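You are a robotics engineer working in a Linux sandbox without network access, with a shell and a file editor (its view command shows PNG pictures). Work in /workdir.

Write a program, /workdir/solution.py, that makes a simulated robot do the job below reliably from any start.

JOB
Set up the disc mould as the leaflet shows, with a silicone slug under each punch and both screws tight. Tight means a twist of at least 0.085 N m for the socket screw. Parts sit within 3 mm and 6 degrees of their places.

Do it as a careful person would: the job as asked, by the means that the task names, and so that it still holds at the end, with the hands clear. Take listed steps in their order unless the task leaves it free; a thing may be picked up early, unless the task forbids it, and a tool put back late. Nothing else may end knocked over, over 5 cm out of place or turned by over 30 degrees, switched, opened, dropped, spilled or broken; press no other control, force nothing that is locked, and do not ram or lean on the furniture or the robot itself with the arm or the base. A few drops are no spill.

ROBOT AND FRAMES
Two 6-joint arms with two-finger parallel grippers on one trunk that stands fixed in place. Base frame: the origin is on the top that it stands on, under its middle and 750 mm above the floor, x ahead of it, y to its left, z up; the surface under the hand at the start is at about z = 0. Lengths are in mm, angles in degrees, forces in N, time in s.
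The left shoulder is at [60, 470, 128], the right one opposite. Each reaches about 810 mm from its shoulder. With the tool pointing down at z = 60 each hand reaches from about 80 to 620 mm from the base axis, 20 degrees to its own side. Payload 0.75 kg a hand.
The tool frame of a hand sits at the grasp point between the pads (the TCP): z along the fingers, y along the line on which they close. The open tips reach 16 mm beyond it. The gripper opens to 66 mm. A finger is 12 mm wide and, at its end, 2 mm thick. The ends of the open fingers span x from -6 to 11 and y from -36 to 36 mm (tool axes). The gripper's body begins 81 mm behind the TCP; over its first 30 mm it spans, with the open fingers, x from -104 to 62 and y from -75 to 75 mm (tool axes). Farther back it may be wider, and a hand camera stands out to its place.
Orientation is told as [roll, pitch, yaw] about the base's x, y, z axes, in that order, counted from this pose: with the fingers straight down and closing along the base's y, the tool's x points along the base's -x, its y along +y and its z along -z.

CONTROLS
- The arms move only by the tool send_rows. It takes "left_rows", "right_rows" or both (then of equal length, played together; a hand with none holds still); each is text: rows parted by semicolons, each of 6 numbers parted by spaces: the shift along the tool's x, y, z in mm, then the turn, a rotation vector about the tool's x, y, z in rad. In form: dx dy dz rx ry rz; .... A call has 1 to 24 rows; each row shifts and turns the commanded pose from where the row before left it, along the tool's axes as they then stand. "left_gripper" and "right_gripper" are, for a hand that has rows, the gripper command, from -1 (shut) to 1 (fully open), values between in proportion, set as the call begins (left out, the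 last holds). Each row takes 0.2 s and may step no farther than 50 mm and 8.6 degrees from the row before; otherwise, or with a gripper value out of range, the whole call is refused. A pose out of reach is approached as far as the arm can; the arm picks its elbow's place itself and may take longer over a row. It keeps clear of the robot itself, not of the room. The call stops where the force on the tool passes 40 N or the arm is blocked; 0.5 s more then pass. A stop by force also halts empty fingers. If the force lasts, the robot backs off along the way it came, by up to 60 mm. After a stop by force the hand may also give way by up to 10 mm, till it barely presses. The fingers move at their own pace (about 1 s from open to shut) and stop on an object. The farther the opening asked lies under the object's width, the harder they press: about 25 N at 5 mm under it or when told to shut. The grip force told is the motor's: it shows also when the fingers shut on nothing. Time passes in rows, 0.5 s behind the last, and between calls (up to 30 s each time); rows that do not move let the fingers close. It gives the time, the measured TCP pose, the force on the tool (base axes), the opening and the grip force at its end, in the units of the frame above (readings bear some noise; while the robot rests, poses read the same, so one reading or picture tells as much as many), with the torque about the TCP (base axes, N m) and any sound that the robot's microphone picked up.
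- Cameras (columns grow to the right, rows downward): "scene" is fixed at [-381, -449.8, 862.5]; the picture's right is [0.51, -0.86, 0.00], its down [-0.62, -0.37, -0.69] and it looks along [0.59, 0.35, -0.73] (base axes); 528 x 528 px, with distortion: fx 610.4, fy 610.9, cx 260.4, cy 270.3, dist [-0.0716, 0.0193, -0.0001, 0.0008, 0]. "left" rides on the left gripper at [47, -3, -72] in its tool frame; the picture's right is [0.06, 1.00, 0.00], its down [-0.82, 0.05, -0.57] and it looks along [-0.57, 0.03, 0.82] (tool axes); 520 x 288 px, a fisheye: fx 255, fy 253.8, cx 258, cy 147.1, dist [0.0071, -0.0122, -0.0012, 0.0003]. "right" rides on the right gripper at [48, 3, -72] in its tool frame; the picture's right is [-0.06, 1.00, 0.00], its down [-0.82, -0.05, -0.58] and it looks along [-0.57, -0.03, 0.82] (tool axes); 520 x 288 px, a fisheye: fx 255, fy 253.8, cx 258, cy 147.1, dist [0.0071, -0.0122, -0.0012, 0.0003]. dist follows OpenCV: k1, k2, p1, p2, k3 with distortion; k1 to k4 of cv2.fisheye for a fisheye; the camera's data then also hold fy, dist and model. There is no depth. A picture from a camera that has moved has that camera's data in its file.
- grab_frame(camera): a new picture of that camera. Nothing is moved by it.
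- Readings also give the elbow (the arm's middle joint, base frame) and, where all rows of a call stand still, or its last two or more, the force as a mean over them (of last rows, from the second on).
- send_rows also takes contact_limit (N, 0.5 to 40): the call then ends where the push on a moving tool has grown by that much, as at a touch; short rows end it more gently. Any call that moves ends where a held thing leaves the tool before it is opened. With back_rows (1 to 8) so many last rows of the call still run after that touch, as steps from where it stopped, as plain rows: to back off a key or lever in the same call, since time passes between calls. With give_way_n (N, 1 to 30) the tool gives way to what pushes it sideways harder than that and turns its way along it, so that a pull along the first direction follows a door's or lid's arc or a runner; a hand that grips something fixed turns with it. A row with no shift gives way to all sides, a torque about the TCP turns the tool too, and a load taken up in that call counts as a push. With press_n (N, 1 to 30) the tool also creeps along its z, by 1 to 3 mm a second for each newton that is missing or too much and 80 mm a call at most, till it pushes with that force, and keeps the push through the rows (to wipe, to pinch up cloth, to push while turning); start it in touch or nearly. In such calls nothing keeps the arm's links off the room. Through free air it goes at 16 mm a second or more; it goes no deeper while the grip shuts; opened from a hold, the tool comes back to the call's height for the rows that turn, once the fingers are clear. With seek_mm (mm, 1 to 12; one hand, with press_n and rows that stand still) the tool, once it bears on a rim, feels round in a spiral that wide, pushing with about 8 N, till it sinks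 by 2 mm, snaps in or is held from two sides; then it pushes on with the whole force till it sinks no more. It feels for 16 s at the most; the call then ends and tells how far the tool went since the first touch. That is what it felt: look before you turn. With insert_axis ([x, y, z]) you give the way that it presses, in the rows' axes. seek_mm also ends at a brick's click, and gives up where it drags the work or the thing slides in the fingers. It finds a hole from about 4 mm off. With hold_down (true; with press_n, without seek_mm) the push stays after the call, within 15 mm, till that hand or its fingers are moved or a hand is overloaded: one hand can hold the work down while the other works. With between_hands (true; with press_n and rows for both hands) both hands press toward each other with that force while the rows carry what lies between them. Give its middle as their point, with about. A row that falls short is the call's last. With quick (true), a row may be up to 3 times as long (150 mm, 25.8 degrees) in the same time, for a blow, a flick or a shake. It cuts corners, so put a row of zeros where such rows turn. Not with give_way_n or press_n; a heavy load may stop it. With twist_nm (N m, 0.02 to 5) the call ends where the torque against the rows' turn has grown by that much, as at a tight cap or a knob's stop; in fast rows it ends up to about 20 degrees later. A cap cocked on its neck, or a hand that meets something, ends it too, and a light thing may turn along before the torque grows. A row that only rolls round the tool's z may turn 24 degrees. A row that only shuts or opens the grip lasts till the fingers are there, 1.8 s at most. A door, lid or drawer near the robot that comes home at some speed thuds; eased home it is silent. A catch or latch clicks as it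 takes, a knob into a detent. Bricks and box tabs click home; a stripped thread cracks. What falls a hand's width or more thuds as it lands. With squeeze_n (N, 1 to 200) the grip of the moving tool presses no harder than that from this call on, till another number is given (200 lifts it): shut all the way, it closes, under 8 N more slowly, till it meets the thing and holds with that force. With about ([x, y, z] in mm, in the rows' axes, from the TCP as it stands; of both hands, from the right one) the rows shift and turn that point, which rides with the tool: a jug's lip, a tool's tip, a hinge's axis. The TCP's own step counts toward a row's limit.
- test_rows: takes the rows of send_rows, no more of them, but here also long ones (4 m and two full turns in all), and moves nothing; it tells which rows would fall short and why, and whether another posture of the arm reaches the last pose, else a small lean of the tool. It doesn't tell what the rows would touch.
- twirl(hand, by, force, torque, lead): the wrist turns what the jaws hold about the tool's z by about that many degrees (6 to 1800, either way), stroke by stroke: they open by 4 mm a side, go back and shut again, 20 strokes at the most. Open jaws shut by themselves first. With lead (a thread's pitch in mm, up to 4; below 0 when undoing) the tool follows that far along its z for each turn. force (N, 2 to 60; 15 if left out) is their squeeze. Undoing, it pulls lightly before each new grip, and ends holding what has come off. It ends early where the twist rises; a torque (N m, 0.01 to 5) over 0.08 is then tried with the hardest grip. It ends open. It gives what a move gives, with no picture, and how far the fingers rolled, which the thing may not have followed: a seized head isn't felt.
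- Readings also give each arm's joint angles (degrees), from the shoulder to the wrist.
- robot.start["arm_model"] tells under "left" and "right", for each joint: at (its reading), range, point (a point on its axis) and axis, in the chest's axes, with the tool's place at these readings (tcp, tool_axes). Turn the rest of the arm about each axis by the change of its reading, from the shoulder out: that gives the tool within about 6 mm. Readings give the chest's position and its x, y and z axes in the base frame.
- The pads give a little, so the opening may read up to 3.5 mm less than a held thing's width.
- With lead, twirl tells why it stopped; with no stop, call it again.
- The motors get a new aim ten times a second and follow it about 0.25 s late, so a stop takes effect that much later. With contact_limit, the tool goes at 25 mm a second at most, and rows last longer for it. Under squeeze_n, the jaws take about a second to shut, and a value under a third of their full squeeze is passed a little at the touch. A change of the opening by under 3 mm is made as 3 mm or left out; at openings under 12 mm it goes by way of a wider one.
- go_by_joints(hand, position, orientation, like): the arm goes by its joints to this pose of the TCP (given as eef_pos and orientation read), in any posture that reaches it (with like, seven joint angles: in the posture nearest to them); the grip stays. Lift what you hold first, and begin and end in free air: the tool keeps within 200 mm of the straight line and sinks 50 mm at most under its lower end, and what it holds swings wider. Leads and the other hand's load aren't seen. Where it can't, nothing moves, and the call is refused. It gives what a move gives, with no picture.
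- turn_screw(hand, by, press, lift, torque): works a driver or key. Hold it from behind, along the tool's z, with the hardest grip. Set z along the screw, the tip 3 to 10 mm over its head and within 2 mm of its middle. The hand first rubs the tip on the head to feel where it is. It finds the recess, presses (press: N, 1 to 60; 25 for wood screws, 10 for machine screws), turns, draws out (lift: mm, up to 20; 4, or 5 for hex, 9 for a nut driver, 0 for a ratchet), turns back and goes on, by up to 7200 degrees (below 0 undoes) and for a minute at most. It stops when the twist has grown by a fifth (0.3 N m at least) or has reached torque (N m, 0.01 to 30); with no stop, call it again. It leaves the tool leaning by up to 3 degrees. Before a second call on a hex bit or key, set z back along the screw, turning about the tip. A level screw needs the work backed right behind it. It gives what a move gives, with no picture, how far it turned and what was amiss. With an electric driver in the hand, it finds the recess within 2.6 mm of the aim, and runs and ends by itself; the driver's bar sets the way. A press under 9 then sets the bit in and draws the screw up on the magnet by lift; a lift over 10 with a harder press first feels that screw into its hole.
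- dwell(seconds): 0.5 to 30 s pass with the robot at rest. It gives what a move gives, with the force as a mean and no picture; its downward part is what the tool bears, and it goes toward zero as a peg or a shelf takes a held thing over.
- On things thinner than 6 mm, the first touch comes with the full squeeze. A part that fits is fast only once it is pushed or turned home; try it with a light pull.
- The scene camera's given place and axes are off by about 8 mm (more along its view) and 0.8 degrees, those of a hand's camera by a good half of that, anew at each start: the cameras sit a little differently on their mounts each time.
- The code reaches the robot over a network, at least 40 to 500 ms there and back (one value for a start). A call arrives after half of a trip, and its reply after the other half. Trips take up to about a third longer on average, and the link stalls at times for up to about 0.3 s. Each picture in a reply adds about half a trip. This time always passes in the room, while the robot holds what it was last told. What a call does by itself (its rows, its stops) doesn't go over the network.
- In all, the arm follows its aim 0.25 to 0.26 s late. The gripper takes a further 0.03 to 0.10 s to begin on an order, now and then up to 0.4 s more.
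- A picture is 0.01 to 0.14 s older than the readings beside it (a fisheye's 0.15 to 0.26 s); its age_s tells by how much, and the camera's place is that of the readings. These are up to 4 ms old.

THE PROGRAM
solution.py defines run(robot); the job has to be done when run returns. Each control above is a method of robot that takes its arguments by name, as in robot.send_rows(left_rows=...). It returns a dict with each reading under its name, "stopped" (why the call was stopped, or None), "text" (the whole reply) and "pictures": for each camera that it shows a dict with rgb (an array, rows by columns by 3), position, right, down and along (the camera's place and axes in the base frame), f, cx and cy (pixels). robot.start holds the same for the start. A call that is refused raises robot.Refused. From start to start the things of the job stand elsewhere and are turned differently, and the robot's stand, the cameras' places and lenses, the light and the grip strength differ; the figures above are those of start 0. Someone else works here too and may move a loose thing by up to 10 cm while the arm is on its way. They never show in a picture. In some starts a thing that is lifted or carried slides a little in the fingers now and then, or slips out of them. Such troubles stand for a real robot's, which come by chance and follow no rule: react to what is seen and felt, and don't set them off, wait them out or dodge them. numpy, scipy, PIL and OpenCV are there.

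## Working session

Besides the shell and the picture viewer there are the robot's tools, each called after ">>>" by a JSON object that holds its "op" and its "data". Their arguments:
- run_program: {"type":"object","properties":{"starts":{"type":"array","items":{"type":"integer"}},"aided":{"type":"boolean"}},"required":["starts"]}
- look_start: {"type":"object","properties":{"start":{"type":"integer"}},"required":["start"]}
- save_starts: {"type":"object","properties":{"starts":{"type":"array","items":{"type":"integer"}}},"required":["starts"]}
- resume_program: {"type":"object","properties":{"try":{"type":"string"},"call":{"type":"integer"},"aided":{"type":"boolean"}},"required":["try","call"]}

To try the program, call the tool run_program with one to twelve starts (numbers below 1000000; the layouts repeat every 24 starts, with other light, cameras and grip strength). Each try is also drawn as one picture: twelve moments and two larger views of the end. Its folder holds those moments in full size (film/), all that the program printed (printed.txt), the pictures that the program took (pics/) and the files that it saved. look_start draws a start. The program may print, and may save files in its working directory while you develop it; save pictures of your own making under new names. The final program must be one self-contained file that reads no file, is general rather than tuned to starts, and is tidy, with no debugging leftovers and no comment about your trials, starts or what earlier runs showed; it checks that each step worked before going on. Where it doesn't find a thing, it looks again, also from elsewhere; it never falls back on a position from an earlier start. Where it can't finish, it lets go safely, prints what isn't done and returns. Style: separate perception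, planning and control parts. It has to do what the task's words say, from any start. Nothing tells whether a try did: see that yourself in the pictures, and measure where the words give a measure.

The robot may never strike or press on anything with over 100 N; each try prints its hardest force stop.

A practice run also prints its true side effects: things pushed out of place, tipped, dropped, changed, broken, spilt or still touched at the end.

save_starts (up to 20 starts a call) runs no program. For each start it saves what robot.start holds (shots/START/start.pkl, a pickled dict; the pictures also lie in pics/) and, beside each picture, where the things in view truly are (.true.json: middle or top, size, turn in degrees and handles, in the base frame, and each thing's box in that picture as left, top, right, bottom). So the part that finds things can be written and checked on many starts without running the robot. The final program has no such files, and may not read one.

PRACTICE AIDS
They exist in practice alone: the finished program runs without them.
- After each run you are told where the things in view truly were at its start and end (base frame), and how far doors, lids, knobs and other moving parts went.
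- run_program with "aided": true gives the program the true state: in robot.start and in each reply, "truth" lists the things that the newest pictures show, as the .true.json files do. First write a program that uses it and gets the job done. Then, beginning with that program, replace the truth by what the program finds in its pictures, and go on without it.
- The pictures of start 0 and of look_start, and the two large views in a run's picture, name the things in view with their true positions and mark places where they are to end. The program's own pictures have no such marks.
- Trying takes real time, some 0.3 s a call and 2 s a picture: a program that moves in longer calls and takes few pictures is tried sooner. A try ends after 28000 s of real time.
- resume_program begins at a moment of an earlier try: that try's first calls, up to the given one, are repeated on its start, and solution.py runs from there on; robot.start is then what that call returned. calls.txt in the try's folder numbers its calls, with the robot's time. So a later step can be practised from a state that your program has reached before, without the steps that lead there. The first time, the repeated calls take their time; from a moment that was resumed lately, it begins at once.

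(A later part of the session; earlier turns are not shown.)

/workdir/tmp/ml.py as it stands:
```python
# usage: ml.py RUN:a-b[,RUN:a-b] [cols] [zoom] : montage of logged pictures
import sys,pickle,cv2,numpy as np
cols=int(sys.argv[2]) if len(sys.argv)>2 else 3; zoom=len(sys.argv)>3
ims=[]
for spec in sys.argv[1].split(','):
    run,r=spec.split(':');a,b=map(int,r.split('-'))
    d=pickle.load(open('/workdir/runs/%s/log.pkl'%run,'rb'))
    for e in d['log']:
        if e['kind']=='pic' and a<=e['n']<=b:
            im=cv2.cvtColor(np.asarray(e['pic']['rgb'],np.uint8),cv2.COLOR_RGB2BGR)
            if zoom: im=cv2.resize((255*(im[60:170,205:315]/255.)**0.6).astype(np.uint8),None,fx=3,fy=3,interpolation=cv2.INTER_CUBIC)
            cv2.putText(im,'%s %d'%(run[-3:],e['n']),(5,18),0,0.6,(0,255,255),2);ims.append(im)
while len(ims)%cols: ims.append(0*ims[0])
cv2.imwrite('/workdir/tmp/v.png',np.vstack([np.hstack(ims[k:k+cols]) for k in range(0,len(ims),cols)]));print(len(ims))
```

```bash
cd /workdir; python tmp/ml.py 047_start104:105-108,047_start104:239-275 3; sed -n 97,125p runs/047_start104/notes.txt | cut -c1-220; sed -n 26,36p runs/047_start105/notes.txt | cut -c1-200
```

```text
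12
 239 == set in the retainer plate at (-12.0, 0.0) 
 239  take retainer plate left 16 0 50.0 66.0 look [ 204.11 -157.92    0.  ] 0
 243   spare retainer plate 0.33 0.71 [-3.61 -3.45 -1.75  0.37 -0.08  3.45]
 243 TROUBLE Absent the retainer plate is not where it was 
 243 == set in the retainer plate at (-12.0, 0.0) recover
 245 == set in the retainer plate at (-12.0, 0.0) 
 263 astray []
 263 near retainer plate [ 204. -158.    6.] 4 None
 289 cands retainer plate []
 289 cands retainer plate []
 289 suspects retainer plate [[189.0, -94.0, 57.0], [-98.0, -27.0, 7.0], [-98.0, 17.0, 8.0], [-99.0, 479.0, 7.0], [-117.0, 291.0, 8.0], [-43.0, 513.0, 7.0], [450.0, 260.0, 10.0], [-110.0, 194.0, 10.0]]
 304 astray []
 304 near retainer plate [189. -94.  57.] 4 None
 328 cands retainer plate []
 328 cands retainer plate []
 328 suspects retainer plate [[215.0, -145.0, 31.0], [214.0, -189.0, 23.0], [183.0, -104.0, 31.0], [175.0, -140.0, 28.0], [212.0, -225.0, 26.0], [220.0, -95.0, 38.0], [179.0, -205.0, 18.0], [246.0, -127.0, 37.0]]
 341 astray []
 341 near retainer plate [ 212. -225.   26.] 4 None
 354 astray []
 354 near retainer plate [ 179. -205.   18.] 4 None
 377 cands retainer plate []
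 377 cands retainer plate []
 377 suspects retainer plate [[178.0, -92.0, 57.0], [221.0, -89.0, 29.0], [-99.0, -25.0, 7.0], [-99.0, 19.0, 8.0], [-118.0, 291.0, 8.0], [-100.0, 479.0, 7.0], [-46.0, 513.0, 7.0], [-110.0, 375.0, 8.0]]
 390 astray []
 390 near retainer plate [-118.  291.    8.] 4 None
 390 TROUBLE Absent no retainer plate is in sight 
 390 == set in the retainer plate at (-12.0, 0.0) recover
 392 == set in the retainer plate at (-12.0, 0.0) 
 395   group bolster 0.63 0.79 [ 0.3   0.25 -0.26  0.14 -0.23 -0.02]
  97  handover left [280.   0. 330.] 65 36 [-33.4    0.    18.57]
 104   offered 0.67 1.00 [-1.56  0.87 -1.43 -0.45 -0.03 -0.35]
 106   offered 0.67 1.00 [-0.04  0.51  0.41  0.18 -0.1   0.04]
 111   taker 1.3318457190555844 [ 0.67  1.07 -0.49  0.2   0.11 -0.16]
 116  put down [ 200. -180.    0.] 0 36
 121      sunk 13.1 lag 2.1 12.6
 127  take insert left 0 255 24.5 42.5 look [ -9.19 203.31   0.  ] 0
 131   spare insert 0.78 1.00 [ 0.07 -0.38  0.11 -0.21 -0.13 -0.  ]
 133   spare insert 0.74 1.00 [-0.01  0.2   0.11 -0.21  0.05 -0.  ]
 138   shut 24.1 33.0 [ 0.25  0.77 -0.  ]
 140   held 0.70 0.73 [-0.38 -0.07 -0.3  -0.11 -1.05  0.01] slid 0.70 [-0.35 -0.08 -0.38 -0.09 -1.1   0.04] 24.1 
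```

View /workdir/tmp/v.png

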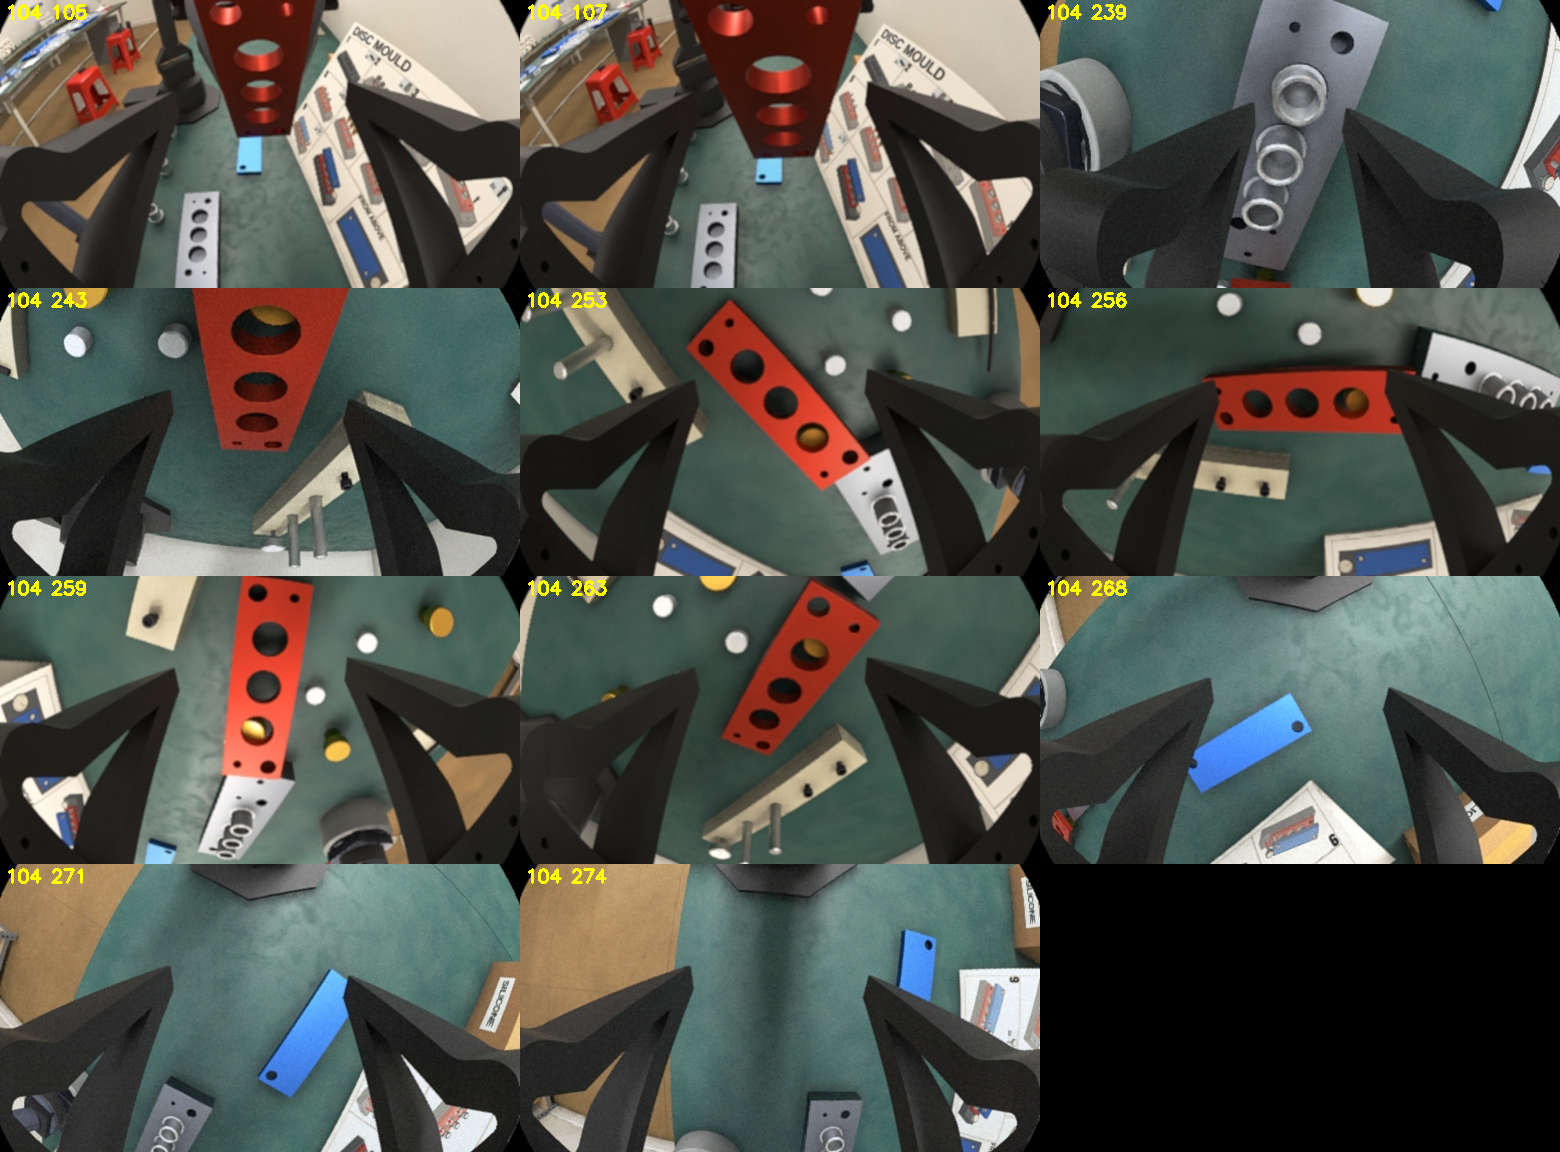

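```bash
cd /workdir; cat src/10_shapes.py src/32_plan.py
```

```text
# ======================================================================================================
# Shapes
# ======================================================================================================

def ring(x, y, z, radius, count):
    """Points and tangents of a level circle."""
    angle = (np.arange(count) + 0.5) * 2 * np.pi / count
    cos, sin, one = np.cos(angle), np.sin(angle), np.ones(count)
    return np.c_[x + radius * cos, y + radius * sin, z * one], np.c_[-sin, cos, 0 * one]


def line(start, end, count):
    """Points and tangents of a straight edge."""
    start, span = np.array(start, float), np.subtract(end, start, dtype=float)
    share = (np.arange(count) + 0.5) / count
    return start + share[:, None] * span, np.tile(span / norm(span), (count, 1))


def join(curves):
    return np.vstack([c[0] for c in curves]), np.vstack([c[1] for c in curves])


def sight_span(start, end, low, high):
    """The shares of sight lines, from start to end, between which one coordinate lies within low..high."""
    run = np.where(np.abs(end - start) < 1e-9, 1e-9, end - start)
    a, b = (low - start) / run, (high - start) / run
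    return np.minimum(a, b), np.maximum(a, b)


@dataclass(frozen=True)
class Round:
    """A turned part, standing on z = 0: cylinders (radius, from z, to z), and the radius of a bore in its top.

    Its rests are the tilts at which it may lie once it has fallen over.
    """
    name: str
    colour: str
    steps: tuple
    bore: float = 0.0
    rests: tuple = ()

    @property
    def height(self):
        return self.steps[-1][2]

    @property
    def radius(self):
        return max(step[0] for step in self.steps)

    def top_edges(self):
        radii = [r for r in (self.steps[-1][0], self.bore) if r]
        return join([ring(0, 0, self.height, r, 24) for r in radii])

    def edges(self, eye):
        """The edges that an eye at this place of the part's frame can see."""
        curves = [ring(0, 0, self.height, self.bore, 36)] if self.bore else []
        bearing, distance = np.arctan2(eye[1], eye[0]), norm(eye[:2])
        for radius, low, high in self.steps:
            count = int(np.clip(4 * radius, 20, 48))
            curves += [ring(0, 0, low, radius, count), ring(0, 0, high, radius, count)]
            if distance > 1.3 * radius:
                for angle in bearing + np.arccos(radius / distance) * np.array([-1, 1]):
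                    x, y = radius * np.cos(angle), radius * np.sin(angle)
                    curves.append(line((x, y, low), (x, y, high), int(np.clip((high - low) / 2.5, 2, 30))))
        points, tangents = join(curves)
        seen = ~self.hides(points, eye, -0.05)
        return points[seen], tangents[seen]

    def hides(self, points, eye, swell):
        hidden = np.zeros(len(points), bool)
        run = (eye - points)[:, :2]
        nearest = -(points[:, :2] * run).sum(1) / ((run ** 2).sum(1) + 1e-9)
        for radius, low, high in self.steps:
            first, last = sight_span(points[:, 2], eye[2], low - swell, high + swell)
            first, last = np.maximum(first, 0), np.minimum(last, 1)
            share = np.clip(nearest, first, np.maximum(first, last))
            hidden |= (first < last) & (norm(points[:, :2] + share[:, None] * run, axis=1) < radius + swell)
        return hidden

    def face(self):
        """Points of the top face."""
        outer = self.steps[-1][0]
        radii = [(outer + self.bore) / 2] if self.bore else [0.3 * outer, 0.65 * outer]
        return join([ring(0, 0, self.height, r, 16) for r in radii])[0]

    def surround(self, margin):
        """Points of the ground around it."""
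        return ring(0, 0, 0, self.radius + margin, 24)[0]

    def skin(self):
        """Points all over it."""
        return np.vstack([ring(0, 0, z, r, 8)[0] for r, low, high in self.steps
                          for z in np.linspace(low, high, int((high - low) / 15) + 2)])

    def distance(self, points):
        out, z = norm(points[:, :2], axis=1), points[:, 2]
        return np.min([np.hypot(np.maximum(out - r, 0), np.maximum(np.maximum(low - z, z - high), 0))
                       for r, low, high in self.steps], axis=0)


@dataclass(frozen=True)
class Block:
    """A flat part, lying on z = 0 about its middle, with holes (x, y, radius) in its top.

    Its lower edges count only if it is aloft, since shadows blur them on a ground.
    """
    name: str
    colour: str
    length: float
    width: float
    height: float
    holes: tuple = ()
    aloft: bool = False
    rests = ()

    def mirrored(self):
        """What it looks like upside down."""
        return replace(self, holes=tuple((x, -y, radius) for x, y, radius in self.holes))

    def corners(self, z, margin=0.0):
        x, y = self.length / 2 + margin, self.width / 2 + margin
        return np.array([(x, y, z), (-x, y, z), (-x, -y, z), (x, -y, z)])

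    def rim(self, z, spacing, margin=0.0):
        corners = self.corners(z, margin)
        return [line(a, b, int(norm(b - a) / spacing) + 1) for a, b in zip(corners, np.roll(corners, -1, 0))]

    def top_edges(self):
        return join(self.rim(self.height, 8) + [ring(x, y, self.height, r, 16) for x, y, r in self.holes if r > 5])

    def edges(self, eye):
        lower = [(points, tangents) for points, tangents in (self.rim(0, 3.5) if self.aloft else ())
                 if np.cross(eye - points[0], tangents[0])[2] > 0]
        return join(self.rim(self.height, 3.5) + lower
                    + [ring(x, y, self.height, r, int(np.clip(3.5 * r, 12, 40))) for x, y, r in self.holes])

    def hides(self, points, eye, swell):
        half = np.array([self.length, self.width, self.height]) / 2
        middle = UP * half
        first, last = sight_span(points, eye, middle - half - swell, middle + half + swell)
        return np.maximum(first.max(1), 0) < np.minimum(last.min(1), 1)

    def face(self):
        x, y = np.meshgrid(np.linspace(-0.46, 0.46, 13) * self.length, np.linspace(-0.38, 0.38, 4) * self.width)
        points = np.c_[x.ravel(), y.ravel(), np.full(x.size, self.height)]
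        for x, y, radius in self.holes:
            points = points[norm(points[:, :2] - (x, y), axis=1) > radius + 2]
        return points

    def surround(self, margin):
        return join(self.rim(0, 15, margin))[0]

    def skin(self):
        return join(self.rim(0, 20) + self.rim(self.height, 20) + [(self.corners(0), self.corners(0))])[0]

    def distance(self, points):
        half = np.array([self.length, self.width, self.height]) / 2
        return norm(np.maximum(np.abs(points - UP * half) - half, 0), axis=1)


@dataclass(frozen=True)
class Stack:
    """Things that are put together and seen as one."""
    members: tuple

    def edges(self, eye):
        curves = []
        for member in self.members:
            points, tangents = member.shape.edges(carry(inv(member.pose), eye))
            points, tangents = carry(member.pose, points), tangents @ member.pose[:3, :3].T
            seen = ~hidden_by([other for other in self.members if other is not member], points, eye)
            curves.append((points[seen], tangents[seen]))
        return join(curves)


def hidden_by(things, points, eye, swell=0.7):
    hidden = np.zeros(len(points), bool)
    for thing in things:
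        own = inv(thing.pose)
        hidden |= thing.shape.hides(carry(own, points), carry(own, eye), swell)
    return hidden


def holes(places, radius, shift=0.0):
    return tuple((x + shift, y, radius) for x, y in places)


# Places in the bolster's frame; its x runs toward the thermometer's end.
POCKETS = ((-48.0, 0.0), (-12.0, 0.0), (24.0, 0.0))
SCREW_HOLES = ((-80.0, -13.0), (56.0, 13.0))
PILLAR_HOLES = ((-80.0, 13.0), (56.0, -13.0))
THERMOMETER_HOLE = (88.0, 0.0)
PLATE_MIDDLE = (-12.0, 0.0)

BOLSTER = Block("bolster", "steel", 200.0, 66.0, 28.0, holes(POCKETS, 15.2) + holes(PILLAR_HOLES, 6.1)
                + holes(SCREW_HOLES, 2.6) + holes([THERMOMETER_HOLE], 3.0))
RETAINER = Block("retainer plate", "red", 160.0, 50.0, 12.0, holes(POCKETS, 12.9, 12) + holes(PILLAR_HOLES, 6.6, 12)
                 + holes(SCREW_HOLES, 3.4, 12))
PRESS_PLATE = Block("press plate", "blue", 160.0, 50.0, 12.0, holes(PILLAR_HOLES, 6.8, 12))
RACK = Block("rack", "beige", 240.0, 40.0, 26.0)
INSERT = Round("insert", "steel", ((14.75, 0.0, 18.3), (12.25, 18.3, 39.6)), bore=9.0, rests=(90, 180))
SLUG = Round("slug", "white", ((8.3, 1.0, 10.3),), rests=(90,))
PUNCH = Round("punch", "brass", ((8.4, 0.0, 16.0), (11.95, 16.0, 26.7)), rests=(76, 180))
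SCREW = Round("screw", "black", ((2.5, 0.0, 19.0), (4.65, 19.0, 26.0)), rests=(83, 180))
PILLAR = Round("pillar", "steel", ((5.85, 0.0, 79.3),), rests=(90,))
THERMOMETER = Round("thermometer", "white", ((2.9, 0.0, 37.5), (14.6, 37.5, 46.5)), rests=(73, 90, 180))
KEY_STAND = Block("key's stand", "beige", 60.0, 45.0, 18.0)
KEY_ROOM = Block("hex key", "black", 130.0, 50.0, 23.0)
RACK_SLOTS = ((SCREW, -99.5, 13.0), (SCREW, -57.5, 13.0), (PILLAR, -10.0, 4.0), (PILLAR, 40.0, 4.0),
              (THERMOMETER, 98.0, 4.0))
RACKED = (SCREW, PILLAR, THERMOMETER)
BORE_BOTTOM, SLUG_THICKNESS, SLUG_TOP_RADIUS = 20.0, 11.0, 7.6
LEAFLET_WIDTH, LEAFLET_HEIGHT, LEAFLET_LEAN = 400.0, 300.0, 22.0

# The point of the tool, between the fingertips, at which parts are gripped.
PINCH = np.array([3.0, 0.0, 15.5])


class Fingers:
    """The fingers in the tool's frame. Their y is counted outward from the half opening."""

    TIP_NEAR = np.array([8.47, 0.22, 16.7])
    TIP_FAR = np.array([-1.52, -0.09, 15.76])
    ROOT_FAR = np.array([-21.83, 5.59, -40.0])
    BACK_NEAR = np.array([17.15, 22.87, -30.0])

    def __init__(self, opening):
        self.opening = opening

    def both(self, points):
        return [np.multiply(points, (1, side, 1)) + (0, side * self.opening / 2, 0) for side in (-1, 1)]

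    def edges(self, eye):
        curves = []
        for near, far, root, back in self.both([self.TIP_NEAR, self.TIP_FAR, self.ROOT_FAR, self.BACK_NEAR]):
            curves += [line(0.85 * near + 0.15 * far, 0.15 * near + 0.85 * far, 8), line(far, root, 30),
                       line(near, 0.4 * near + 0.6 * back, 24)]
        return join(curves)

    def outlines(self):
        """For each finger, its outline from the back over the tip to the root."""
        near, far, root, back = self.TIP_NEAR, self.TIP_FAR, self.ROOT_FAR, self.BACK_NEAR
        return self.both([back, (back + near) / 2, near, far, (far + root) / 2, root, 1.3 * root - 0.3 * far])


@dataclass(eq=False)
class Thing:
    """A shape at a pose."""
    shape: object
    pose: np.ndarray

    @property
    def place(self):
        return self.pose[:3, 3]

    @property
    def middle(self):
        return carry(self.pose, UP * self.shape.height / 2)

    @property
    def fallen(self):
        return tilt_of(self.pose) > 45

    def seen_from(self, frame):
        return Thing(self.shape, inv(frame) @ self.pose)


def tilted(shape, middle, yaw, tilt):
    """The pose of a part with its middle at this place, and its top tilted toward this yaw."""
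    tilting = pose(rotation=turn((0, np.radians(tilt), 0)))
    return flat_pose(*middle[:2], yaw, middle[2]) @ tilting @ pose(-UP * shape.height / 2)


def resting(shape, place, yaw, tilt):
    """The pose of a part that rests on the bench with its middle over this place."""
    if not tilt:
        return flat_pose(*place[:2], yaw)
    sunk = tilted(shape, (*place[:2], 0), yaw, tilt)
    outline = [(radius, 0, z) for radius, low, high in shape.steps for z in (low, high)]
    return shifted(sunk, -UP * carry(sunk, outline)[:, 2].min())


def nearest_rest(shape, matrix):
    return min((0, *shape.rests), key=lambda rest: abs(rest - tilt_of(matrix)))


def yaw_at(shape, matrix, tilt):
    """The way in which a part points at this tilt. A turned part that stands has no yaw."""
    if isinstance(shape, Block):
        return yaw_of(matrix)
    return np.degrees(np.arctan2(matrix[1, 2], matrix[0, 2])) if tilt % 180 else 0.0


def is_propped(shape, matrix):
    """Whether a part could not rest at this tilt on a level."""
    return abs(nearest_rest(shape, matrix) - tilt_of(matrix)) > 10


def at_rest(shape, matrix):
    """The pose with its tilt set right, unless the part is propped."""
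    propped = is_propped(shape, matrix)
    if propped and isinstance(shape, Block):
        return matrix
    tilt = tilt_of(matrix) if propped else nearest_rest(shape, matrix)
    return tilted(shape, Thing(shape, matrix).middle, yaw_at(shape, matrix, tilt), tilt)


def on_bench(shape, matrix):
    """The nearest pose in which a part rests on the bench."""
    tilt = nearest_rest(shape, matrix)
    return resting(shape, Thing(shape, matrix).middle, yaw_at(shape, matrix, tilt), tilt)


MAST = (Thing(Round("mast", "grey", ((51.0, 0.0, 42.0), (37.0, 42.0, 102.0))), pose()),
        Thing(Round("pole", "grey", ((21.0, 0.0, 600.0),)), pose((-3, 0, 95), turn((0, np.radians(-18), 0)))))
ARM_FOOT = Round("arm's foot", "black", ((108.0, 0.0, 78.0), (50.0, 78.0, 150.0)))
ARM_FEET = {"left": Thing(ARM_FOOT, pose((60, 470, 0))), "right": Thing(ARM_FOOT, pose((60, -470, 0)))}


# ======================================================================================================
# Planning: clearances and paths
# ======================================================================================================

# Balls (x, y, z, radius) that cover the gripper, in the tool's frame; a finger's y counts from the half opening.
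FINGER_BALLS = np.array([(0.5, 1, 14.5, 1.8), (6.5, 1, 14.5, 1.8), (-1, 2.5, 8, 3), (7, 2.5, 8, 3), (-3, 4.5, 0, 4.5),
                         (7, 4.5, 0, 4.5), (-5, 7, -10, 7), (8, 7, -10, 7), (-9, 11, -25, 11), (8, 11, -25, 11),
                         (-12, 13, -45, 16), (12, 13, -45, 16), (0, 13, -62, 20)], float)
BODY_BALLS = np.array([(0, y, -85, 26) for y in (-62, -31, 0, 31, 62)]
                      + [(x, y, z, 30) for x, z in ((-95, -117), (-68, -122)) for y in (-10, 10)]
                      + [(-35, 0, -115, 32), (48, 0, -82, 19), (0, 0, -120, 40), (0, 0, -160, 40), (0, 0, -200, 42)],
                      float)
LINK_RADIUS = 38.0
SIDE_WALL = -585.0   # the least y that is free, beside the right arm
MOST_OVERHANG = {"left": 150.0, "right": 48.0}


class Space:
    """The room that one hand has among obstacles, with its fingers so far open and perhaps a thing in them."""

    def __init__(self, side, obstacles, opening, held=None):
        self.side, self.arm = side, Arm(side)
        self.obstacles = [*obstacles, *MAST, ARM_FEET[side]]
        fingers = FINGER_BALLS + (0, opening / 2, 0, 0)
        self.balls = np.vstack([fingers, fingers * (1, -1, 1, 1), BODY_BALLS])
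        if held is not None:
            skin = carry(held.pose, held.shape.skin())
            self.balls = np.vstack([self.balls, np.c_[skin, np.full(len(skin), 4.0)]])

    def clearance(self, postures):
        """For each posture, the least gap to anything. Past a joint limit it is below zero."""
        centres, limits = [], []
        for joints in postures:
            _, points, tool = self.arm.chain(joints)
            forearm = points[2] + np.linspace(0, 0.85, 6)[:, None] * (points[4] - points[2])
            centres.append(np.vstack([carry(tool, self.balls[:, :3]), forearm]))
            limits.append(min(5 * self.arm.margin(joints), MOST_OVERHANG[self.side] - self.arm.overhang(joints)))
        centres, radii = np.array(centres), np.r_[self.balls[:, 3], np.full(6, LINK_RADIUS)]
        gaps = np.minimum(centres[..., 2] + np.where(radii > 10, 0, 6), centres[..., 1] - SIDE_WALL)
        flat = centres.reshape(-1, 3)
        for thing in self.obstacles:
            gaps = np.minimum(gaps, thing.shape.distance(carry(inv(thing.pose), flat)).reshape(gaps.shape))
        limits = np.array(limits)
        return np.minimum((gaps - radii).min(1), np.where(limits < 0, limits, np.inf))

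    def postures(self, tools):
        """Joints for tool poses, and their clearances; out of reach they are far below zero."""
        postures = [self.arm.joints(tool) for tool in tools]
        reached = [norm(pose_gap(self.arm.tool(joints), tool)[:3]) < 0.5 for joints, tool in zip(postures, tools)]
        return np.array(postures), np.where(reached, self.clearance(postures), -100.0)

    def passable(self, start, end, slack):
        """Whether the way keeps its distance; near its ends, as much as these ends have will do."""
        count = int(np.abs((end - start) / (3, 3, 3, 8, 6, 10)).max()) + 3
        gaps = self.clearance(np.linspace(start, end, count))
        steps = np.arange(count)
        return np.all(gaps >= np.minimum(slack, np.minimum(gaps[0] + 2 * steps, gaps[-1] + 2 * steps[::-1]) - 1.5))

    def stations(self, start, end):
        """Postures that a path from start to end may go by, the shortest detours first."""
        over = [self.arm.joints(shifted(self.arm.tool(joints), shift + UP * rise))
                for joints in (start, (start + end) / 2, end) for rise in (35, 80, 130)
                for shift in [0 * UP, *ring(0, 0, 0, 0.8 * rise, 6)[0]]]
        high = [np.array([waist, shoulder, elbow, 0, pitch, roll])
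                for waist in (start[0], (start[0] + end[0]) / 2, end[0], 40, 65)
                for shoulder, elbow, pitch in ((-8, 100, 105), (-8, 85, 110), (5, 85, 100))
                for roll in (start[5], (start[5] + end[5]) / 2, end[5])]
        options = np.array(over + high)
        options = options[self.clearance(options) > 20]
        return sorted(options, key=lambda via: effort(start, via) + effort(via, end))

    def path(self, start, end):
        """Stations in joint space after the start."""
        for slack in (20.0, 8.0):
            if self.passable(start, end, slack):
                return [end]
            stations = self.stations(start, end)
            outward, inward = [], []
            for via in stations:
                leaves, arrives = self.passable(start, via, slack), self.passable(via, end, slack)
                if leaves and arrives:
                    return [via, end]
                outward += [via] * bool(leaves)
                inward += [via] * bool(arrives)
            for first, second in sorted(itertools.product(outward[:12], inward[:12]), key=lambda pair: effort(*pair)):
                if self.passable(first, second, slack):
                    return [first, second, end]
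        raise Trouble(f"the {self.side} arm finds no free way")


def effort(start, end):
    return norm((end - start) * (1, 1, 1, 0.4, 0.5, 0.15))
```

```bash
cd /workdir; cat src/25_astray.py; sed -n 1,21p runs/047_start104/notes.txt | grep cands | cut -c1-260
```

```text
# ======================================================================================================
# Perception: finding a part that has been dropped, in whatever pose
# ======================================================================================================

PLAIN = (BOLSTER, RETAINER, PRESS_PLATE, RACK)   # things against which a part shows
UNSEEN = 0.3   # the strangeness of a pixel that tells nothing


def mat_region(picture):
    """The pixels within the outline of the mat."""
    mat = cv2.erode((has_colour(picture.rgb, "mat") * picture.clear).astype(np.uint8), np.ones((11, 11)))
    return cv2.fillConvexPoly(mat, cv2.convexHull(cv2.findNonZero(mat)), 1) if mat.any() else mat


def strangeness(view, shape):
    """For each pixel, from 0 to 1: whether it may show a part of this shape that is not among the known things."""
    picture = view.picture
    rows, columns = picture.lens.shape
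    rays = 700 * picture.rays(np.dstack(np.meshgrid(np.arange(columns), np.arange(rows))).reshape(-1, 2).astype(float))

    def covered(things, swell):
        return hidden_by(things, rays, np.zeros(3), swell).reshape(rows, columns)

    plain = [thing for thing in view.blockers if thing.shape in PLAIN]
    blind = (picture.clear * mat_region(picture) == 0) | covered([t for t in view.blockers if t not in plain], 2.5)
    if isinstance(shape, Block):
        return np.where(blind, UNSEEN, has_colour(picture.rgb, shape.colour)).astype(np.float32)
    known = blind.astype(np.uint8)
    for thing in plain:
        known |= covered([thing], 2.5) & ~covered([thing], -2.5)
        for pixel in visible_edges(picture, thing.shape, thing.pose, ())[1]:
            cv2.circle(known, tuple(map(int, np.round(pixel))), 4, 1, -1)
    slope = sum((cv2.Sobel(picture.rgb, -1, *order, scale=0.125) ** 2).sum(2) for order in ((0, 1), (1, 0)))
    grain = max(6.0 ** 2, 16 * np.median(slope[~blind])) if not blind.all() else 1.0
    edges = np.clip(2 * slope / (slope + grain) - 0.6, 0, 1) * (cv2.dilate(known, np.ones((3, 3))) == 0)
    across = int(1.5 * shape.radius * picture.focal[0] / view.camera[2, 3]) | 1
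    filled = cv2.morphologyEx(edges, cv2.MORPH_CLOSE, cv2.getStructuringElement(cv2.MORPH_ELLIPSE, (across, across)))
    return np.maximum(filled, UNSEEN * known).astype(np.float32)


class Search:
    """A random search for the poses at which a shape covers what is strange in all the views."""

    def __init__(self, views, shape, others):
        self.views, self.shape, self.others = views, shape, others
        self.maps = [strangeness(view, shape) for view in views]
        self.random = np.random.default_rng(0)
        skin = shape.skin() - UP * shape.height / 2
        self.body = 0.9 * skin[np.linspace(0, len(skin) - 1, 30).astype(int)]

    def rate(self, middles, turns, blur):
        """How well each pose does. The middles are raised so that the shape stays out of the bench."""
        offsets = self.body @ turns.as_matrix().transpose(0, 2, 1)
        middles[:, 2] = np.maximum(middles[:, 2], -offsets[..., 2].min(1) / 0.9)
        total = -9.0 * (gaps_to(self.others, middles) == 0)
        for view, strange in zip(self.views, self.maps):
            pixels = view.picture.project(carry(inv(view.camera), middles[:, None] + offsets))
            total = total + np.log(view.picture.sample(pixels, cv2.GaussianBlur(strange, (0, 0), blur)).mean(1) + 0.1)
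        return total - len(self.views) * (np.log(UNSEEN + 0.1) + 0.002 * middles[:, 2])

    def bears_out(self, fit):
        """Whether a fit whose edges are faint covers much that is strange."""
        turns = Rotation.from_matrix(fit.pose[None, :3, :3])
        rate = self.rate(Thing(self.shape, fit.pose).middle[None].copy(), turns, 1.5)[0]
        return fit.score > 0.47 and rate > 0.6 * len(self.views)

    def places(self, low, high, count):
        """The middles that do best within these bounds, well apart from each other."""
        middles = np.vstack([self.random.uniform((*low, -40), (*high, 85), (20000, 3))
                             for _ in range(int(np.prod(high - low) / 200 ** 2) + 1)])
        rates = np.hstack([self.rate(part, Rotation.random(len(part), random_state=self.random), 3.0)
                           for part in np.split(middles, len(middles) // 10000)])
        places = []
        while len(places) < count and rates.max() > -0.2:
            places.append(middles[rates.argmax()])
            rates[norm((middles - places[-1])[:, :2], axis=1) < 35] = -np.inf
        return places

    def poses(self, place, count=2000, keep=60):
        """The poses that do best near a place, each also end over end; for a turned part also all ways round there."""
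        size = norm(self.body, axis=1).max()
        middles = place + self.random.normal(0, 5 + size / 4, (count, 3))
        turns = Rotation.random(count, random_state=self.random)
        for scatter in (6.0, 4.0, 3.0, 2.0, 1.5, 1.0):
            best = np.resize(np.argsort(-self.rate(middles, turns, scatter / 2 + 1))[:keep], count)
            noise = self.random.normal(0, scatter, (2, count, 3)) * (np.arange(count) >= keep)[:, None]
            middles, turns = middles[best] + noise[0], Rotation.from_rotvec(noise[1] / size) * turns[best]
        flips = [pose(rotation=turn((angle, 0, 0))) @ pose(-UP * self.shape.height / 2) for angle in (0, np.pi)]
        poses = [pose(middles[k], turns[k].as_matrix()) @ flip for k in range(0, keep, keep // 6) for flip in flips]
        ways = [(yaw, tilt) for tilt, step in ((18, 72), (54, 40), (88, 30), (126, 45), (165, 120))
                for yaw in range(0, 360, step)]
        return poses + [tilted(self.shape, middles[0], *way) for way in ways if self.shape.rests]


def standing_poses(views, shape, level):
    """The poses at which single views show the top of a shape that stands at this level."""
    cell = 2.5 if isinstance(shape, Block) else 1.0
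    return [guess for view in views
            for guess in Overhead(view.picture, view.camera, level + shape.height, cell).matches(shape, 5)
            if has_its_colour(view.picture, shape, inv(view.camera) @ guess, view.blockers)]


def gaps_to(things, points):
    return np.min([thing.shape.distance(carry(inv(thing.pose), points)) for thing in things], axis=0)


def settled(shape, matrix, others):
    """The part at this pose, set right; None if it could not stay so, as it floats or lies inside other things."""
    middle = UP * shape.height / 2
    if isinstance(shape, Round) and len(shape.steps) == 1 and tilt_of(matrix) > 100:
        matrix = matrix @ pose(2 * middle, turn((np.pi, 0, 0)))
    part, low, skin = Thing(shape, at_rest(shape, matrix)), Thing(shape, on_bench(shape, matrix)), shape.skin() - middle
    core = carry(matrix, middle + skin - np.clip(skin, -4, 4))
    if core[:, 2].min() < -1 or gaps_to(others, core).min() == 0:
        return None
    if not is_propped(shape, matrix) and norm(low.middle - part.middle) < 4:
        return low
    return part if gaps_to(others, carry(matrix, middle + skin)).min() < 7 else None


def share_in(views, points, colour):
    """The mean share of these points that show a colour, among the views that have them in sight."""
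    shares = [colour_share(view.picture, carry(inv(view.camera), points), colour, view.blockers) for view in views]
    return np.mean([share for share in shares if share is not None] or [0])


def has_body_colour(views, part):
    """Whether a small part has its colour all along. Steel mirrors what is around it, and is not tested."""
    colour = {SCREW: "dark", SLUG: "white", PUNCH: "brass"}.get(part.shape)
    return not colour or share_in(views, carry(part.pose, axis_of(part.shape)), colour) > 0.5


def find_astray(views, shape, place, others):
    """The part near a place that fits all the views best, or None. It may stand, lie or lean, also on other things."""
    middle = pose(UP * shape.height / 2)

    def fits_from(starts, degrees):
        starts = [start for start in starts if norm((start[:3, 3] - place)[:2]) < 170]
        fits = [fit_views(views, shape, start, spread_in(middle, spread(8, degrees)), COARSE) for start in starts]
        return [fit for fit in fits if fit.seen > 1.3 and has_body_colour(views, Thing(shape, fit.pose))
                and settled(shape, fit.pose, others)]

    def best_of(fits):
        return sorted(fits, key=lambda fit: -fit.support * (0.7 if is_propped(shape, fit.pose) else 1))[:1]

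    levels = {round(thing.place[2] + thing.shape.height) for thing in others if thing.shape in PLAIN
              and thing.shape.distance(carry(inv(thing.pose), [place * (1, 1, 0)]))[0] < 100}
    fits = fits_from([guess for level in {0} | levels for guess in standing_poses(views, shape, level)], (0.5, 0.5, 5))
    search = Search(views, shape, others)
    steps = [*np.diag([0, 0, 0, 0.4, 0.4, 0])[3:5], *np.diag([0, 0, 0, -0.4, -0.4, 0])[3:5],
             *np.outer((-0.25, 0, 0.25), [0, 0, shape.height, 0, 0, 0])]
    for spot in search.places(place[:2] - 100, place[:2] + 100, 3):
        for fit in best_of(fits_from(search.poses(spot), 20)):
            fits += fits_from([fit.pose @ middle @ step_pose(step) @ inv(middle) for step in steps], 20)
    fits = best_of([fit for fit in fits if fit.score > 0.58] or [fit for fit in fits if search.bears_out(fit)])
    note('astray', ['%.2f %.1f %.0f' % (fit.score, fit.seen, fit.support) for fit in fits])  #DEV
    return settled(shape, fits[0].pose, others) if fits else None


def gleam_map(view, points, across):
    """How much brighter these points of a level are than the mat so many cells across, from 0 to 1; and which show.

    The mast's foot does not count as a blocker, since its shape is wider than it is and would hide what touches it.
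    """
    picture, seen_from = view.picture, carry(inv(view.camera), points)
    pixels, blockers = picture.project(seen_from), [thing for thing in view.blockers if thing.shape != MAST[0].shape]
    seen = picture.shows(pixels) & (norm(seen_from, axis=2) < 480)
    seen &= ~hidden_by(blockers, seen_from.reshape(-1, 3), np.zeros(3), -1.5).reshape(seen.shape)
    white = np.where(seen, picture.sample(pixels).min(2), 255).astype(np.float32)
    ground = cv2.morphologyEx(white, cv2.MORPH_OPEN, np.ones((across, across)))
    gleam = np.maximum(white - ground - 8, 0)
    return np.array([seen * gleam / (gleam + 20 + 0.3 * ground), seen], np.float32)


def find_pillar(views, place, reach, yaws=range(0, 180, 2)):
    """A pillar that lies on the mat within this reach of a place, or None.

    Its flanks mirror the mat, so that it has no clear outline. It is found by the bright bar along its top.
    """
    cell, length, radius = 1.0 + reach / 200, PILLAR.height, PILLAR.radius
    steps = np.arange(-reach - length, reach + length, cell)
    points = np.dstack(np.meshgrid(steps, steps, 1.6 * radius, indexing="ij")) + place * (1, 1, 0)
    gleam, seen = sum(gleam_map(view, points, int(3.2 * radius / cell)) for view in views)
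    flanks = np.vstack([axis_of(PILLAR) + (0, side * 2 * radius, 0) for side in (-1, 1)])
    steps = cell * np.arange(-int(0.7 * length / cell), int(0.7 * length / cell) + 1)
    offsets, best = np.dstack(np.meshgrid(steps, steps, 0, indexing="ij")), (0.3, None)
    for yaw in yaws:
        along, aside, _ = np.abs(carry(flat_pose(0, 0, -yaw), offsets)).transpose(2, 0, 1)
        bar = np.clip(length / 2 - along, 0, 1) * np.clip(1.2 - aside / radius, 0, 1)
        beside = (along < length / 2) & (np.abs(aside - 1.6 * radius) < 1.5)
        beyond = (np.abs(along - 0.6 * length) < 5) & (aside < 3)
        kernel = bar / bar.sum() - 0.7 * beside / beside.sum() - 0.4 * beyond / beyond.sum()
        scores = cv2.filter2D(gleam / (seen + 0.2), -1, kernel) * (np.abs(points - place)[..., :2].max(2) < reach)
        lying = resting(PILLAR, points.reshape(-1, 3)[scores.argmax()], yaw, 90)
        if scores.max() > best[0] and share_in(views, carry(lying, flanks), "mat or its sheen") > 0.6:
            best = (scores.max(), Thing(PILLAR, lying))
    note('gleam %.2f' % best[0], best[1] and best[1].middle)  #DEV
    return best[1]


def follow_pillar(views, pillar):
    """The pose of a lying pillar near its known one, or None. Slanting views mislead along it, so that is kept."""
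    yaw, axis = yaw_at(PILLAR, pillar.pose, 90), pillar.pose[:3, 2]
    seen = find_pillar(views, pillar.middle, 12, yaw + np.arange(-8, 9, 2))
    return seen and shifted(seen.pose, axis * (axis @ (pillar.middle - seen.middle)))
  54 cands rack [([295.0, -283.0], 0, -92, 0.83)]
  82 cands retainer plate [([134.0, 280.0], 0, 86, 1.52)]
  82 cands press plate [([250.0, 267.0], 0, 88, 2.03)]
  82 cands key's stand [([23.0, -153.0], 0, 75, 1.64)]
  82 cands insert [([71.0, 84.0], 0, 0, 2.67), ([66.0, 200.0], 0, 0, 1.22), ([58.0, 322.0], 0, 0, 1.18)]
  82 cands punch [([114.0, -121.0], 0, 0, 2.11), ([194.0, -113.0], 0, 0, 1.71), ([96.0, -268.0], 0, 0, 1.3)]
  82 cands slug [([156.0, -158.0], 0, 0, 2.44), ([92.0, -169.0], 0, 0, 1.66), ([139.0, -219.0], 0, 0, 0.93)]
```

```bash
cd /workdir; awk '/FORCED DROP/{f=1} f' runs/047_start106/notes.txt | head -40 | cut -c1-200; awk '/FORCED DROP/{f=1} f' runs/047_start99/notes.txt | grep -E "shove|FORCED|near|TROUBLE|take|put" | head -70 | cut -c1-170
```

```text
 252 FORCED DROP retainer plate -13 -49 50
 255 TROUBLE Trouble DROP 
 255 == set in the retainer plate at (-12.0, 0.0) recover
 258 == set in the retainer plate at (-12.0, 0.0) 
 273 astray ['0.89 3.9 537']
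 273 near retainer plate [122. -13.  94.] 4 (array([118.18, -10.53,  20.43]), 41)
 273  take retainer plate right -20 0 50.0 66.0 look [122.12 -10.81  15.91] 41
 279   spare retainer plate 0.95 0.49 [-0.4  -0.9  -1.75 -0.09  0.03  0.31]
 281   spare retainer plate 0.94 0.49 [-0.18  0.13  0.42 -0.11  0.05 -0.17]
 296 TROUBLE Trouble the fingers do not get to the retainer plate 
 296 == set in the retainer plate at (-12.0, 0.0) recover
 298 == set in the retainer plate at (-12.0, 0.0) 
 298  take retainer plate right -20 0 50.0 59.0 look [122.12 -10.81  15.91] 41
 302   spare retainer plate 0.94 0.50 [-0.69 -0.57 -1.25 -0.08  0.04  0.28]
 304   spare retainer plate 0.94 0.49 [-0.11 -0.15 -0.21 -0.13  0.05 -0.03]
 319 TROUBLE Trouble the fingers do not get to the retainer plate 
 319 == set in the retainer plate at (-12.0, 0.0) recover
 321 == set in the retainer plate at (-12.0, 0.0) 
 321  take retainer plate right -20 0 50.0 66.0 look [122.12 -10.81  15.91] 41
 325   spare retainer plate 0.94 0.50 [-0.36 -0.96 -1.15 -0.05  0.04  0.19]
 327   spare retainer plate 0.94 0.51 [ 0.38  0.24 -0.44 -0.1   0.04 -0.04]
 342 TROUBLE Trouble the fingers do not get to the retainer plate 
 342 == set in the retainer plate at (-12.0, 0.0) recover
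 344 == set in the retainer plate at (-12.0, 0.0) 
 344  take retainer plate right -20 0 50.0 66.0 look [122.12 -10.81  15.91] 41
 348   spare retainer plate 0.94 0.50 [-0.62 -0.74 -1.39 -0.08  0.04  0.28]
 350   spare retainer plate 0.94 0.50 [ 0.19 -0.01  0.16 -0.11  0.05 -0.19]
 365 TROUBLE Trouble the fingers do not get to the retainer plate 
 365 == set in the retainer plate at (-12.0, 0.0) recover
 367 == set in the retainer plate at (-12.0, 0.0) 
 367  take retainer plate right -20 0 50.0 66.0 look [122.12 -10.81  15.91] 41
 371   spare retainer plate 0.94 0.50 [-0.8  -0.46 -0.99 -0.09  0.04  0.35]
 373   spare retainer plate 0.94 0.50 [ 0.17 -0.28 -0.23 -0.11  0.04 -0.17]
 388 TROUBLE Trouble the fingers do not get to the retainer plate 
 388 == set in the retainer plate at (-12.0, 0.0) recover
 390 == set in the retainer plate at (-12.0, 0.0) 
 390  take retainer plate right -20 0 50.0 66.0 look [122.12 -10.81  15.91] 41
 394   spare retainer plate 0.94 0.50 [-0.66 -0.66 -1.31 -0.1   0.04  0.24]
 396   spare retainer plate 0.94 0.50 [ 0.26 -0.22 -0.15 -0.1   0.05 -0.03]
 411 TROUBLE Trouble the fingers do not get to the retainer plate 
 250 FORCED DROP retainer plate -12 62 40
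 253 TROUBLE Trouble DROP 
 271 near retainer plate [218. -34.  78.] 4 (array([216.63, -32.48,   6.  ]), 0)
 271 TROUBLE Cornered no grasp suits the retainer plate 
 273  shove retainer plate right [216.63 -32.48   6.  ] [ 234.66 -123.23    2.5 ] [275.13   5.56   2.5 ] 0
 299 near retainer plate [217. -32.   6.] 4 (array([203.37,  47.6 ,  17.61]), 180)
 299 TROUBLE Cornered no grasp suits the retainer plate 
 303  shove retainer plate left [203.37  47.6   17.61] [266.9  -23.1   13.99] [201.2   45.52  13.99] 0
 328 near retainer plate [203.  48.  18.] 4 (array([200.89,  49.76,  18.63]), 180)
 328 TROUBLE Cornered no grasp suits the retainer plate 
 330  shove retainer plate left [200.89  49.76  18.63] [277.66  -8.72  15.16] [199.23  44.89  15.16] 0
 355 near retainer plate [201.  50.  19.] 4 (array([200.75,  49.68,  18.8 ]), 180)
 355 TROUBLE Cornered no grasp suits the retainer plate 
 357  shove retainer plate left [200.75  49.68  18.8 ] [133.   116.34  15.24] [170.97  76.54  15.24] 0
 381 near retainer plate [201.  50.  19.] 4 (array([200.82,  49.69,  18.71]), 180)
 381 TROUBLE Cornered no grasp suits the retainer plate 
 383  shove retainer plate left [200.82  49.69  18.71] [264.17 -21.18  15.23] [171.07  76.58  15.23] 0
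 408 near retainer plate [201.  50.  19.] 4 (array([200.84,  49.73,  18.67]), 180)
 408 TROUBLE Cornered no grasp suits the retainer plate 
 410  shove retainer plate left [200.84  49.73  18.67] [264.25 -21.08  15.18] [226.28  18.71  15.18] 0
 434 near retainer plate [201.  50.  19.] 4 (array([200.73,  49.92,  18.81]), 180)
 434 TROUBLE Cornered no grasp suits the retainer plate 
 436  shove retainer plate left [200.73  49.92  18.81] [133.02 116.63  15.32] [170.96  76.81  15.32] 0
 460 near retainer plate [201.  50.  19.] 4 (array([200.89,  49.7 ,  18.77]), 180)
 460 TROUBLE Cornered no grasp suits the retainer plate 
 462  shove retainer plate left [200.89  49.7   18.77] [146.16 128.79  15.31] [184.13  89.    15.31] 0
 486 near retainer plate [201.  50.  19.] 4 (array([200.91,  49.82,  18.97]), 180)
 486 TROUBLE Cornered no grasp suits the retainer plate 
 488  shove retainer plate left [200.91  49.82  18.97] [133.13 116.45  15.49] [171.12  76.68  15.49] 0
 512 near retainer plate [201.  50.  19.] 4 (array([200.69,  49.85,  18.77]), 179)
 512 TROUBLE Cornered no grasp suits the retainer plate 
 514  shove retainer plate left [200.69  49.85  18.77] [274.97 -10.59  15.31] [209.37  58.13  15.31] 0
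 539 near retainer plate [201.  50.  19.] 4 (array([200.37,  50.22,   6.  ]), 0)
 539  take retainer plate left 0 0 50.0 66.0 look [200.37  50.22   0.  ] 0
 550 TROUBLE Askew this grasp of the retainer plate does not suit its seat 
 552  put down [ 80. 140.   0.] 0 0
 563  take retainer plate left 0 0 50.0 66.0 look [ 80.05 138.79   0.  ] 0
 578 FORCED DROP retainer plate -33 -33 60
 581 TROUBLE Trouble DROP 
 599 near retainer plate [121. -33. 100.] 4 (array([ 79.34, -42.51,  17.81]), 180)
 599 TROUBLE Cornered no grasp suits the retainer plate 
 603  shove retainer plate left [ 79.34 -42.51  17.81] [  88.16 -137.14   14.4 ] [79.89 -2.4  14.4 ] 20
 627 near retainer plate [ 79. -43.  18.] 4 (array([72.78, 18.95, 17.67]), 180)
 627 TROUBLE Cornered no grasp suits the retainer plate 
 631  shove retainer plate left [72.78 18.95 17.67] [ 74.26 -76.79  14.04] [ 66.53 -22.34  14.04] 20
 655 near retainer plate [73. 19. 18.] 4 (array([70.52, 55.65, 17.88]), 179)
 655 TROUBLE Cornered no grasp suits the retainer plate 
```

```bash
cd /workdir; cat tmp/tr.py | head -30; python tmp/tr.py 047_start106 279 296 | cut -c1-200; python tmp/ml.py 047_start106:262-281,047_start102:1080-1150 4
```

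```text
# usage: tr.py RUN a b : trace of calls
exec(open('/workdir/dev/off.py').read())
d,cal,pics=loadrun(sys.argv[1]);a,b=int(sys.argv[2]),int(sys.argv[3])
for e in d['log']:
    if a<=e['n']<=b and e['kind']!='pic':
        h='left' if 'left_rows' in e['k'] or e['k'].get('hand')=='left' else 'right';r=e['r'];j=ARMS[h].joints(readpose(r,h));T=cal.tool(h,j)
        print(e['n'],e['kind'][:4],h[0],len(e['k'].get(h+'_rows','').split(';')),carry(T,PINCH).round(1),j.round(1),np.round(r[h+'_ft_force']),r[h+'_finger_gap'],(r['stopped'] or '')[:50],*[l for l in r['text'].split('\n') if 'short' in l or 'reach' in l][:1])
280 send r 3 [ 93.3 -60.9  48.5] [ 108.3   15.5  117.3  -60.3   55.4 -130.7] [-0.  0.  3.] 65.9  right hand out of reach, approached as far as the arm can: row 2 (row 2: the arm would meet the robot's
282 send r 7 [ 93.4 -60.7  47.2] [ 108.3   15.7  117.3  -60.4   55.2 -130.7] [-1. -1.  4.] 65.9  right hand out of reach, approached as far as the arm can: row 1 (row 1: the arm would meet the robot's
283 send r 1 [ 93.5 -60.8  47.1] [ 108.3   15.7  117.3  -60.5   55.2 -130.6] [-1. -0.  4.] 65.9  right hand out of reach, approached as far as the arm can: row 1 (row 1: the arm would meet the robot's
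284 send r 1 [ 93.5 -60.9  47. ] [ 108.3   15.7  117.3  -60.4   55.2 -130.8] [-0. -0.  4.] 65.9  right hand out of reach, approached as far as the arm can: row 1 (row 1: the arm would meet the robot's
285 send r 1 [ 93.5 -61.   46.9] [ 108.3   15.7  117.3  -60.4   55.2 -130.7] [-0. -1.  2.] 65.9  right hand out of reach, approached as far as the arm can: row 1 (row 1: the arm would meet the robot's
286 send r 1 [ 93.6 -61.   46.8] [ 108.3   15.7  117.3  -60.4   55.2 -130.7] [-1. -0.  2.] 65.9  right hand out of reach, approached as far as the arm can: row 1 (row 1: the arm would meet the robot's
287 send r 1 [ 93.6 -61.1  46.7] [ 108.3   15.7  117.3  -60.4   55.2 -130.7] [-1. -1.  3.] 65.9  right hand out of reach, approached as far as the arm can: row 1 (row 1: the arm would meet the robot's
288 send r 1 [ 93.8 -61.   46.6] [ 108.3   15.8  117.3  -60.5   55.2 -130.7] [ 0. -0.  3.] 65.9  right hand out of reach, approached as far as the arm can: row 1 (row 1: the arm would meet the robot's
289 send r 1 [ 93.8 -61.9  46.2] [ 108.3   15.7  117.4  -60.4   55.3 -130.6] [-1.  5. -1.] 65.9 
290 send r 1 [ 98.  -63.6  40.8] [ 107.6   16.3  117.6  -60.1   54.9 -130.6] [-0. -1.  3.] 65.9 
291 send r 1 [ 97.9 -63.7  39.7] [ 107.6   16.5  117.5  -60.    54.8 -130.7] [ 1. -1.  2.] 65.9  right hand out of reach, approached as far as the arm can: row 1 (row 1: the arm would meet the robot's
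292 send r 1 [ 97.9 -63.7  39.6] [ 107.6   16.5  117.5  -60.    54.8 -130.7] [ 0. -0.  4.] 65.9  right hand out of reach, approached as far as the arm can: row 1 (row 1: the arm would meet the robot's
293 send r 1 [ 97.9 -63.8  39.5] [ 107.6   16.5  117.5  -60.    54.8 -130.7] [ 0. -2.  2.] 65.9  right hand out of reach, approached as far as the arm can: row 1 (row 1: the arm would meet the robot's
294 send r 1 [ 97.9 -63.8  39.4] [ 107.6   16.5  117.5  -60.    54.8 -130.7] [ 1. -1.  2.] 65.9  right hand out of reach, approached as far as the arm can: row 1 (row 1: the arm would meet the robot's
295 send r 1 [ 98.  -63.8  39.3] [ 107.6   16.5  117.5  -60.    54.8 -130.6] [-0. -0.  3.] 65.9  right hand out of reach, approached as far as the arm can: row 1 (row 1: the arm would meet the robot's
296 send r 1 [ 97.8 -63.9  39. ] [ 107.6   16.5  117.6  -60.    54.7 -130.7] [-1.  5. -2.] 65.9 
28
```

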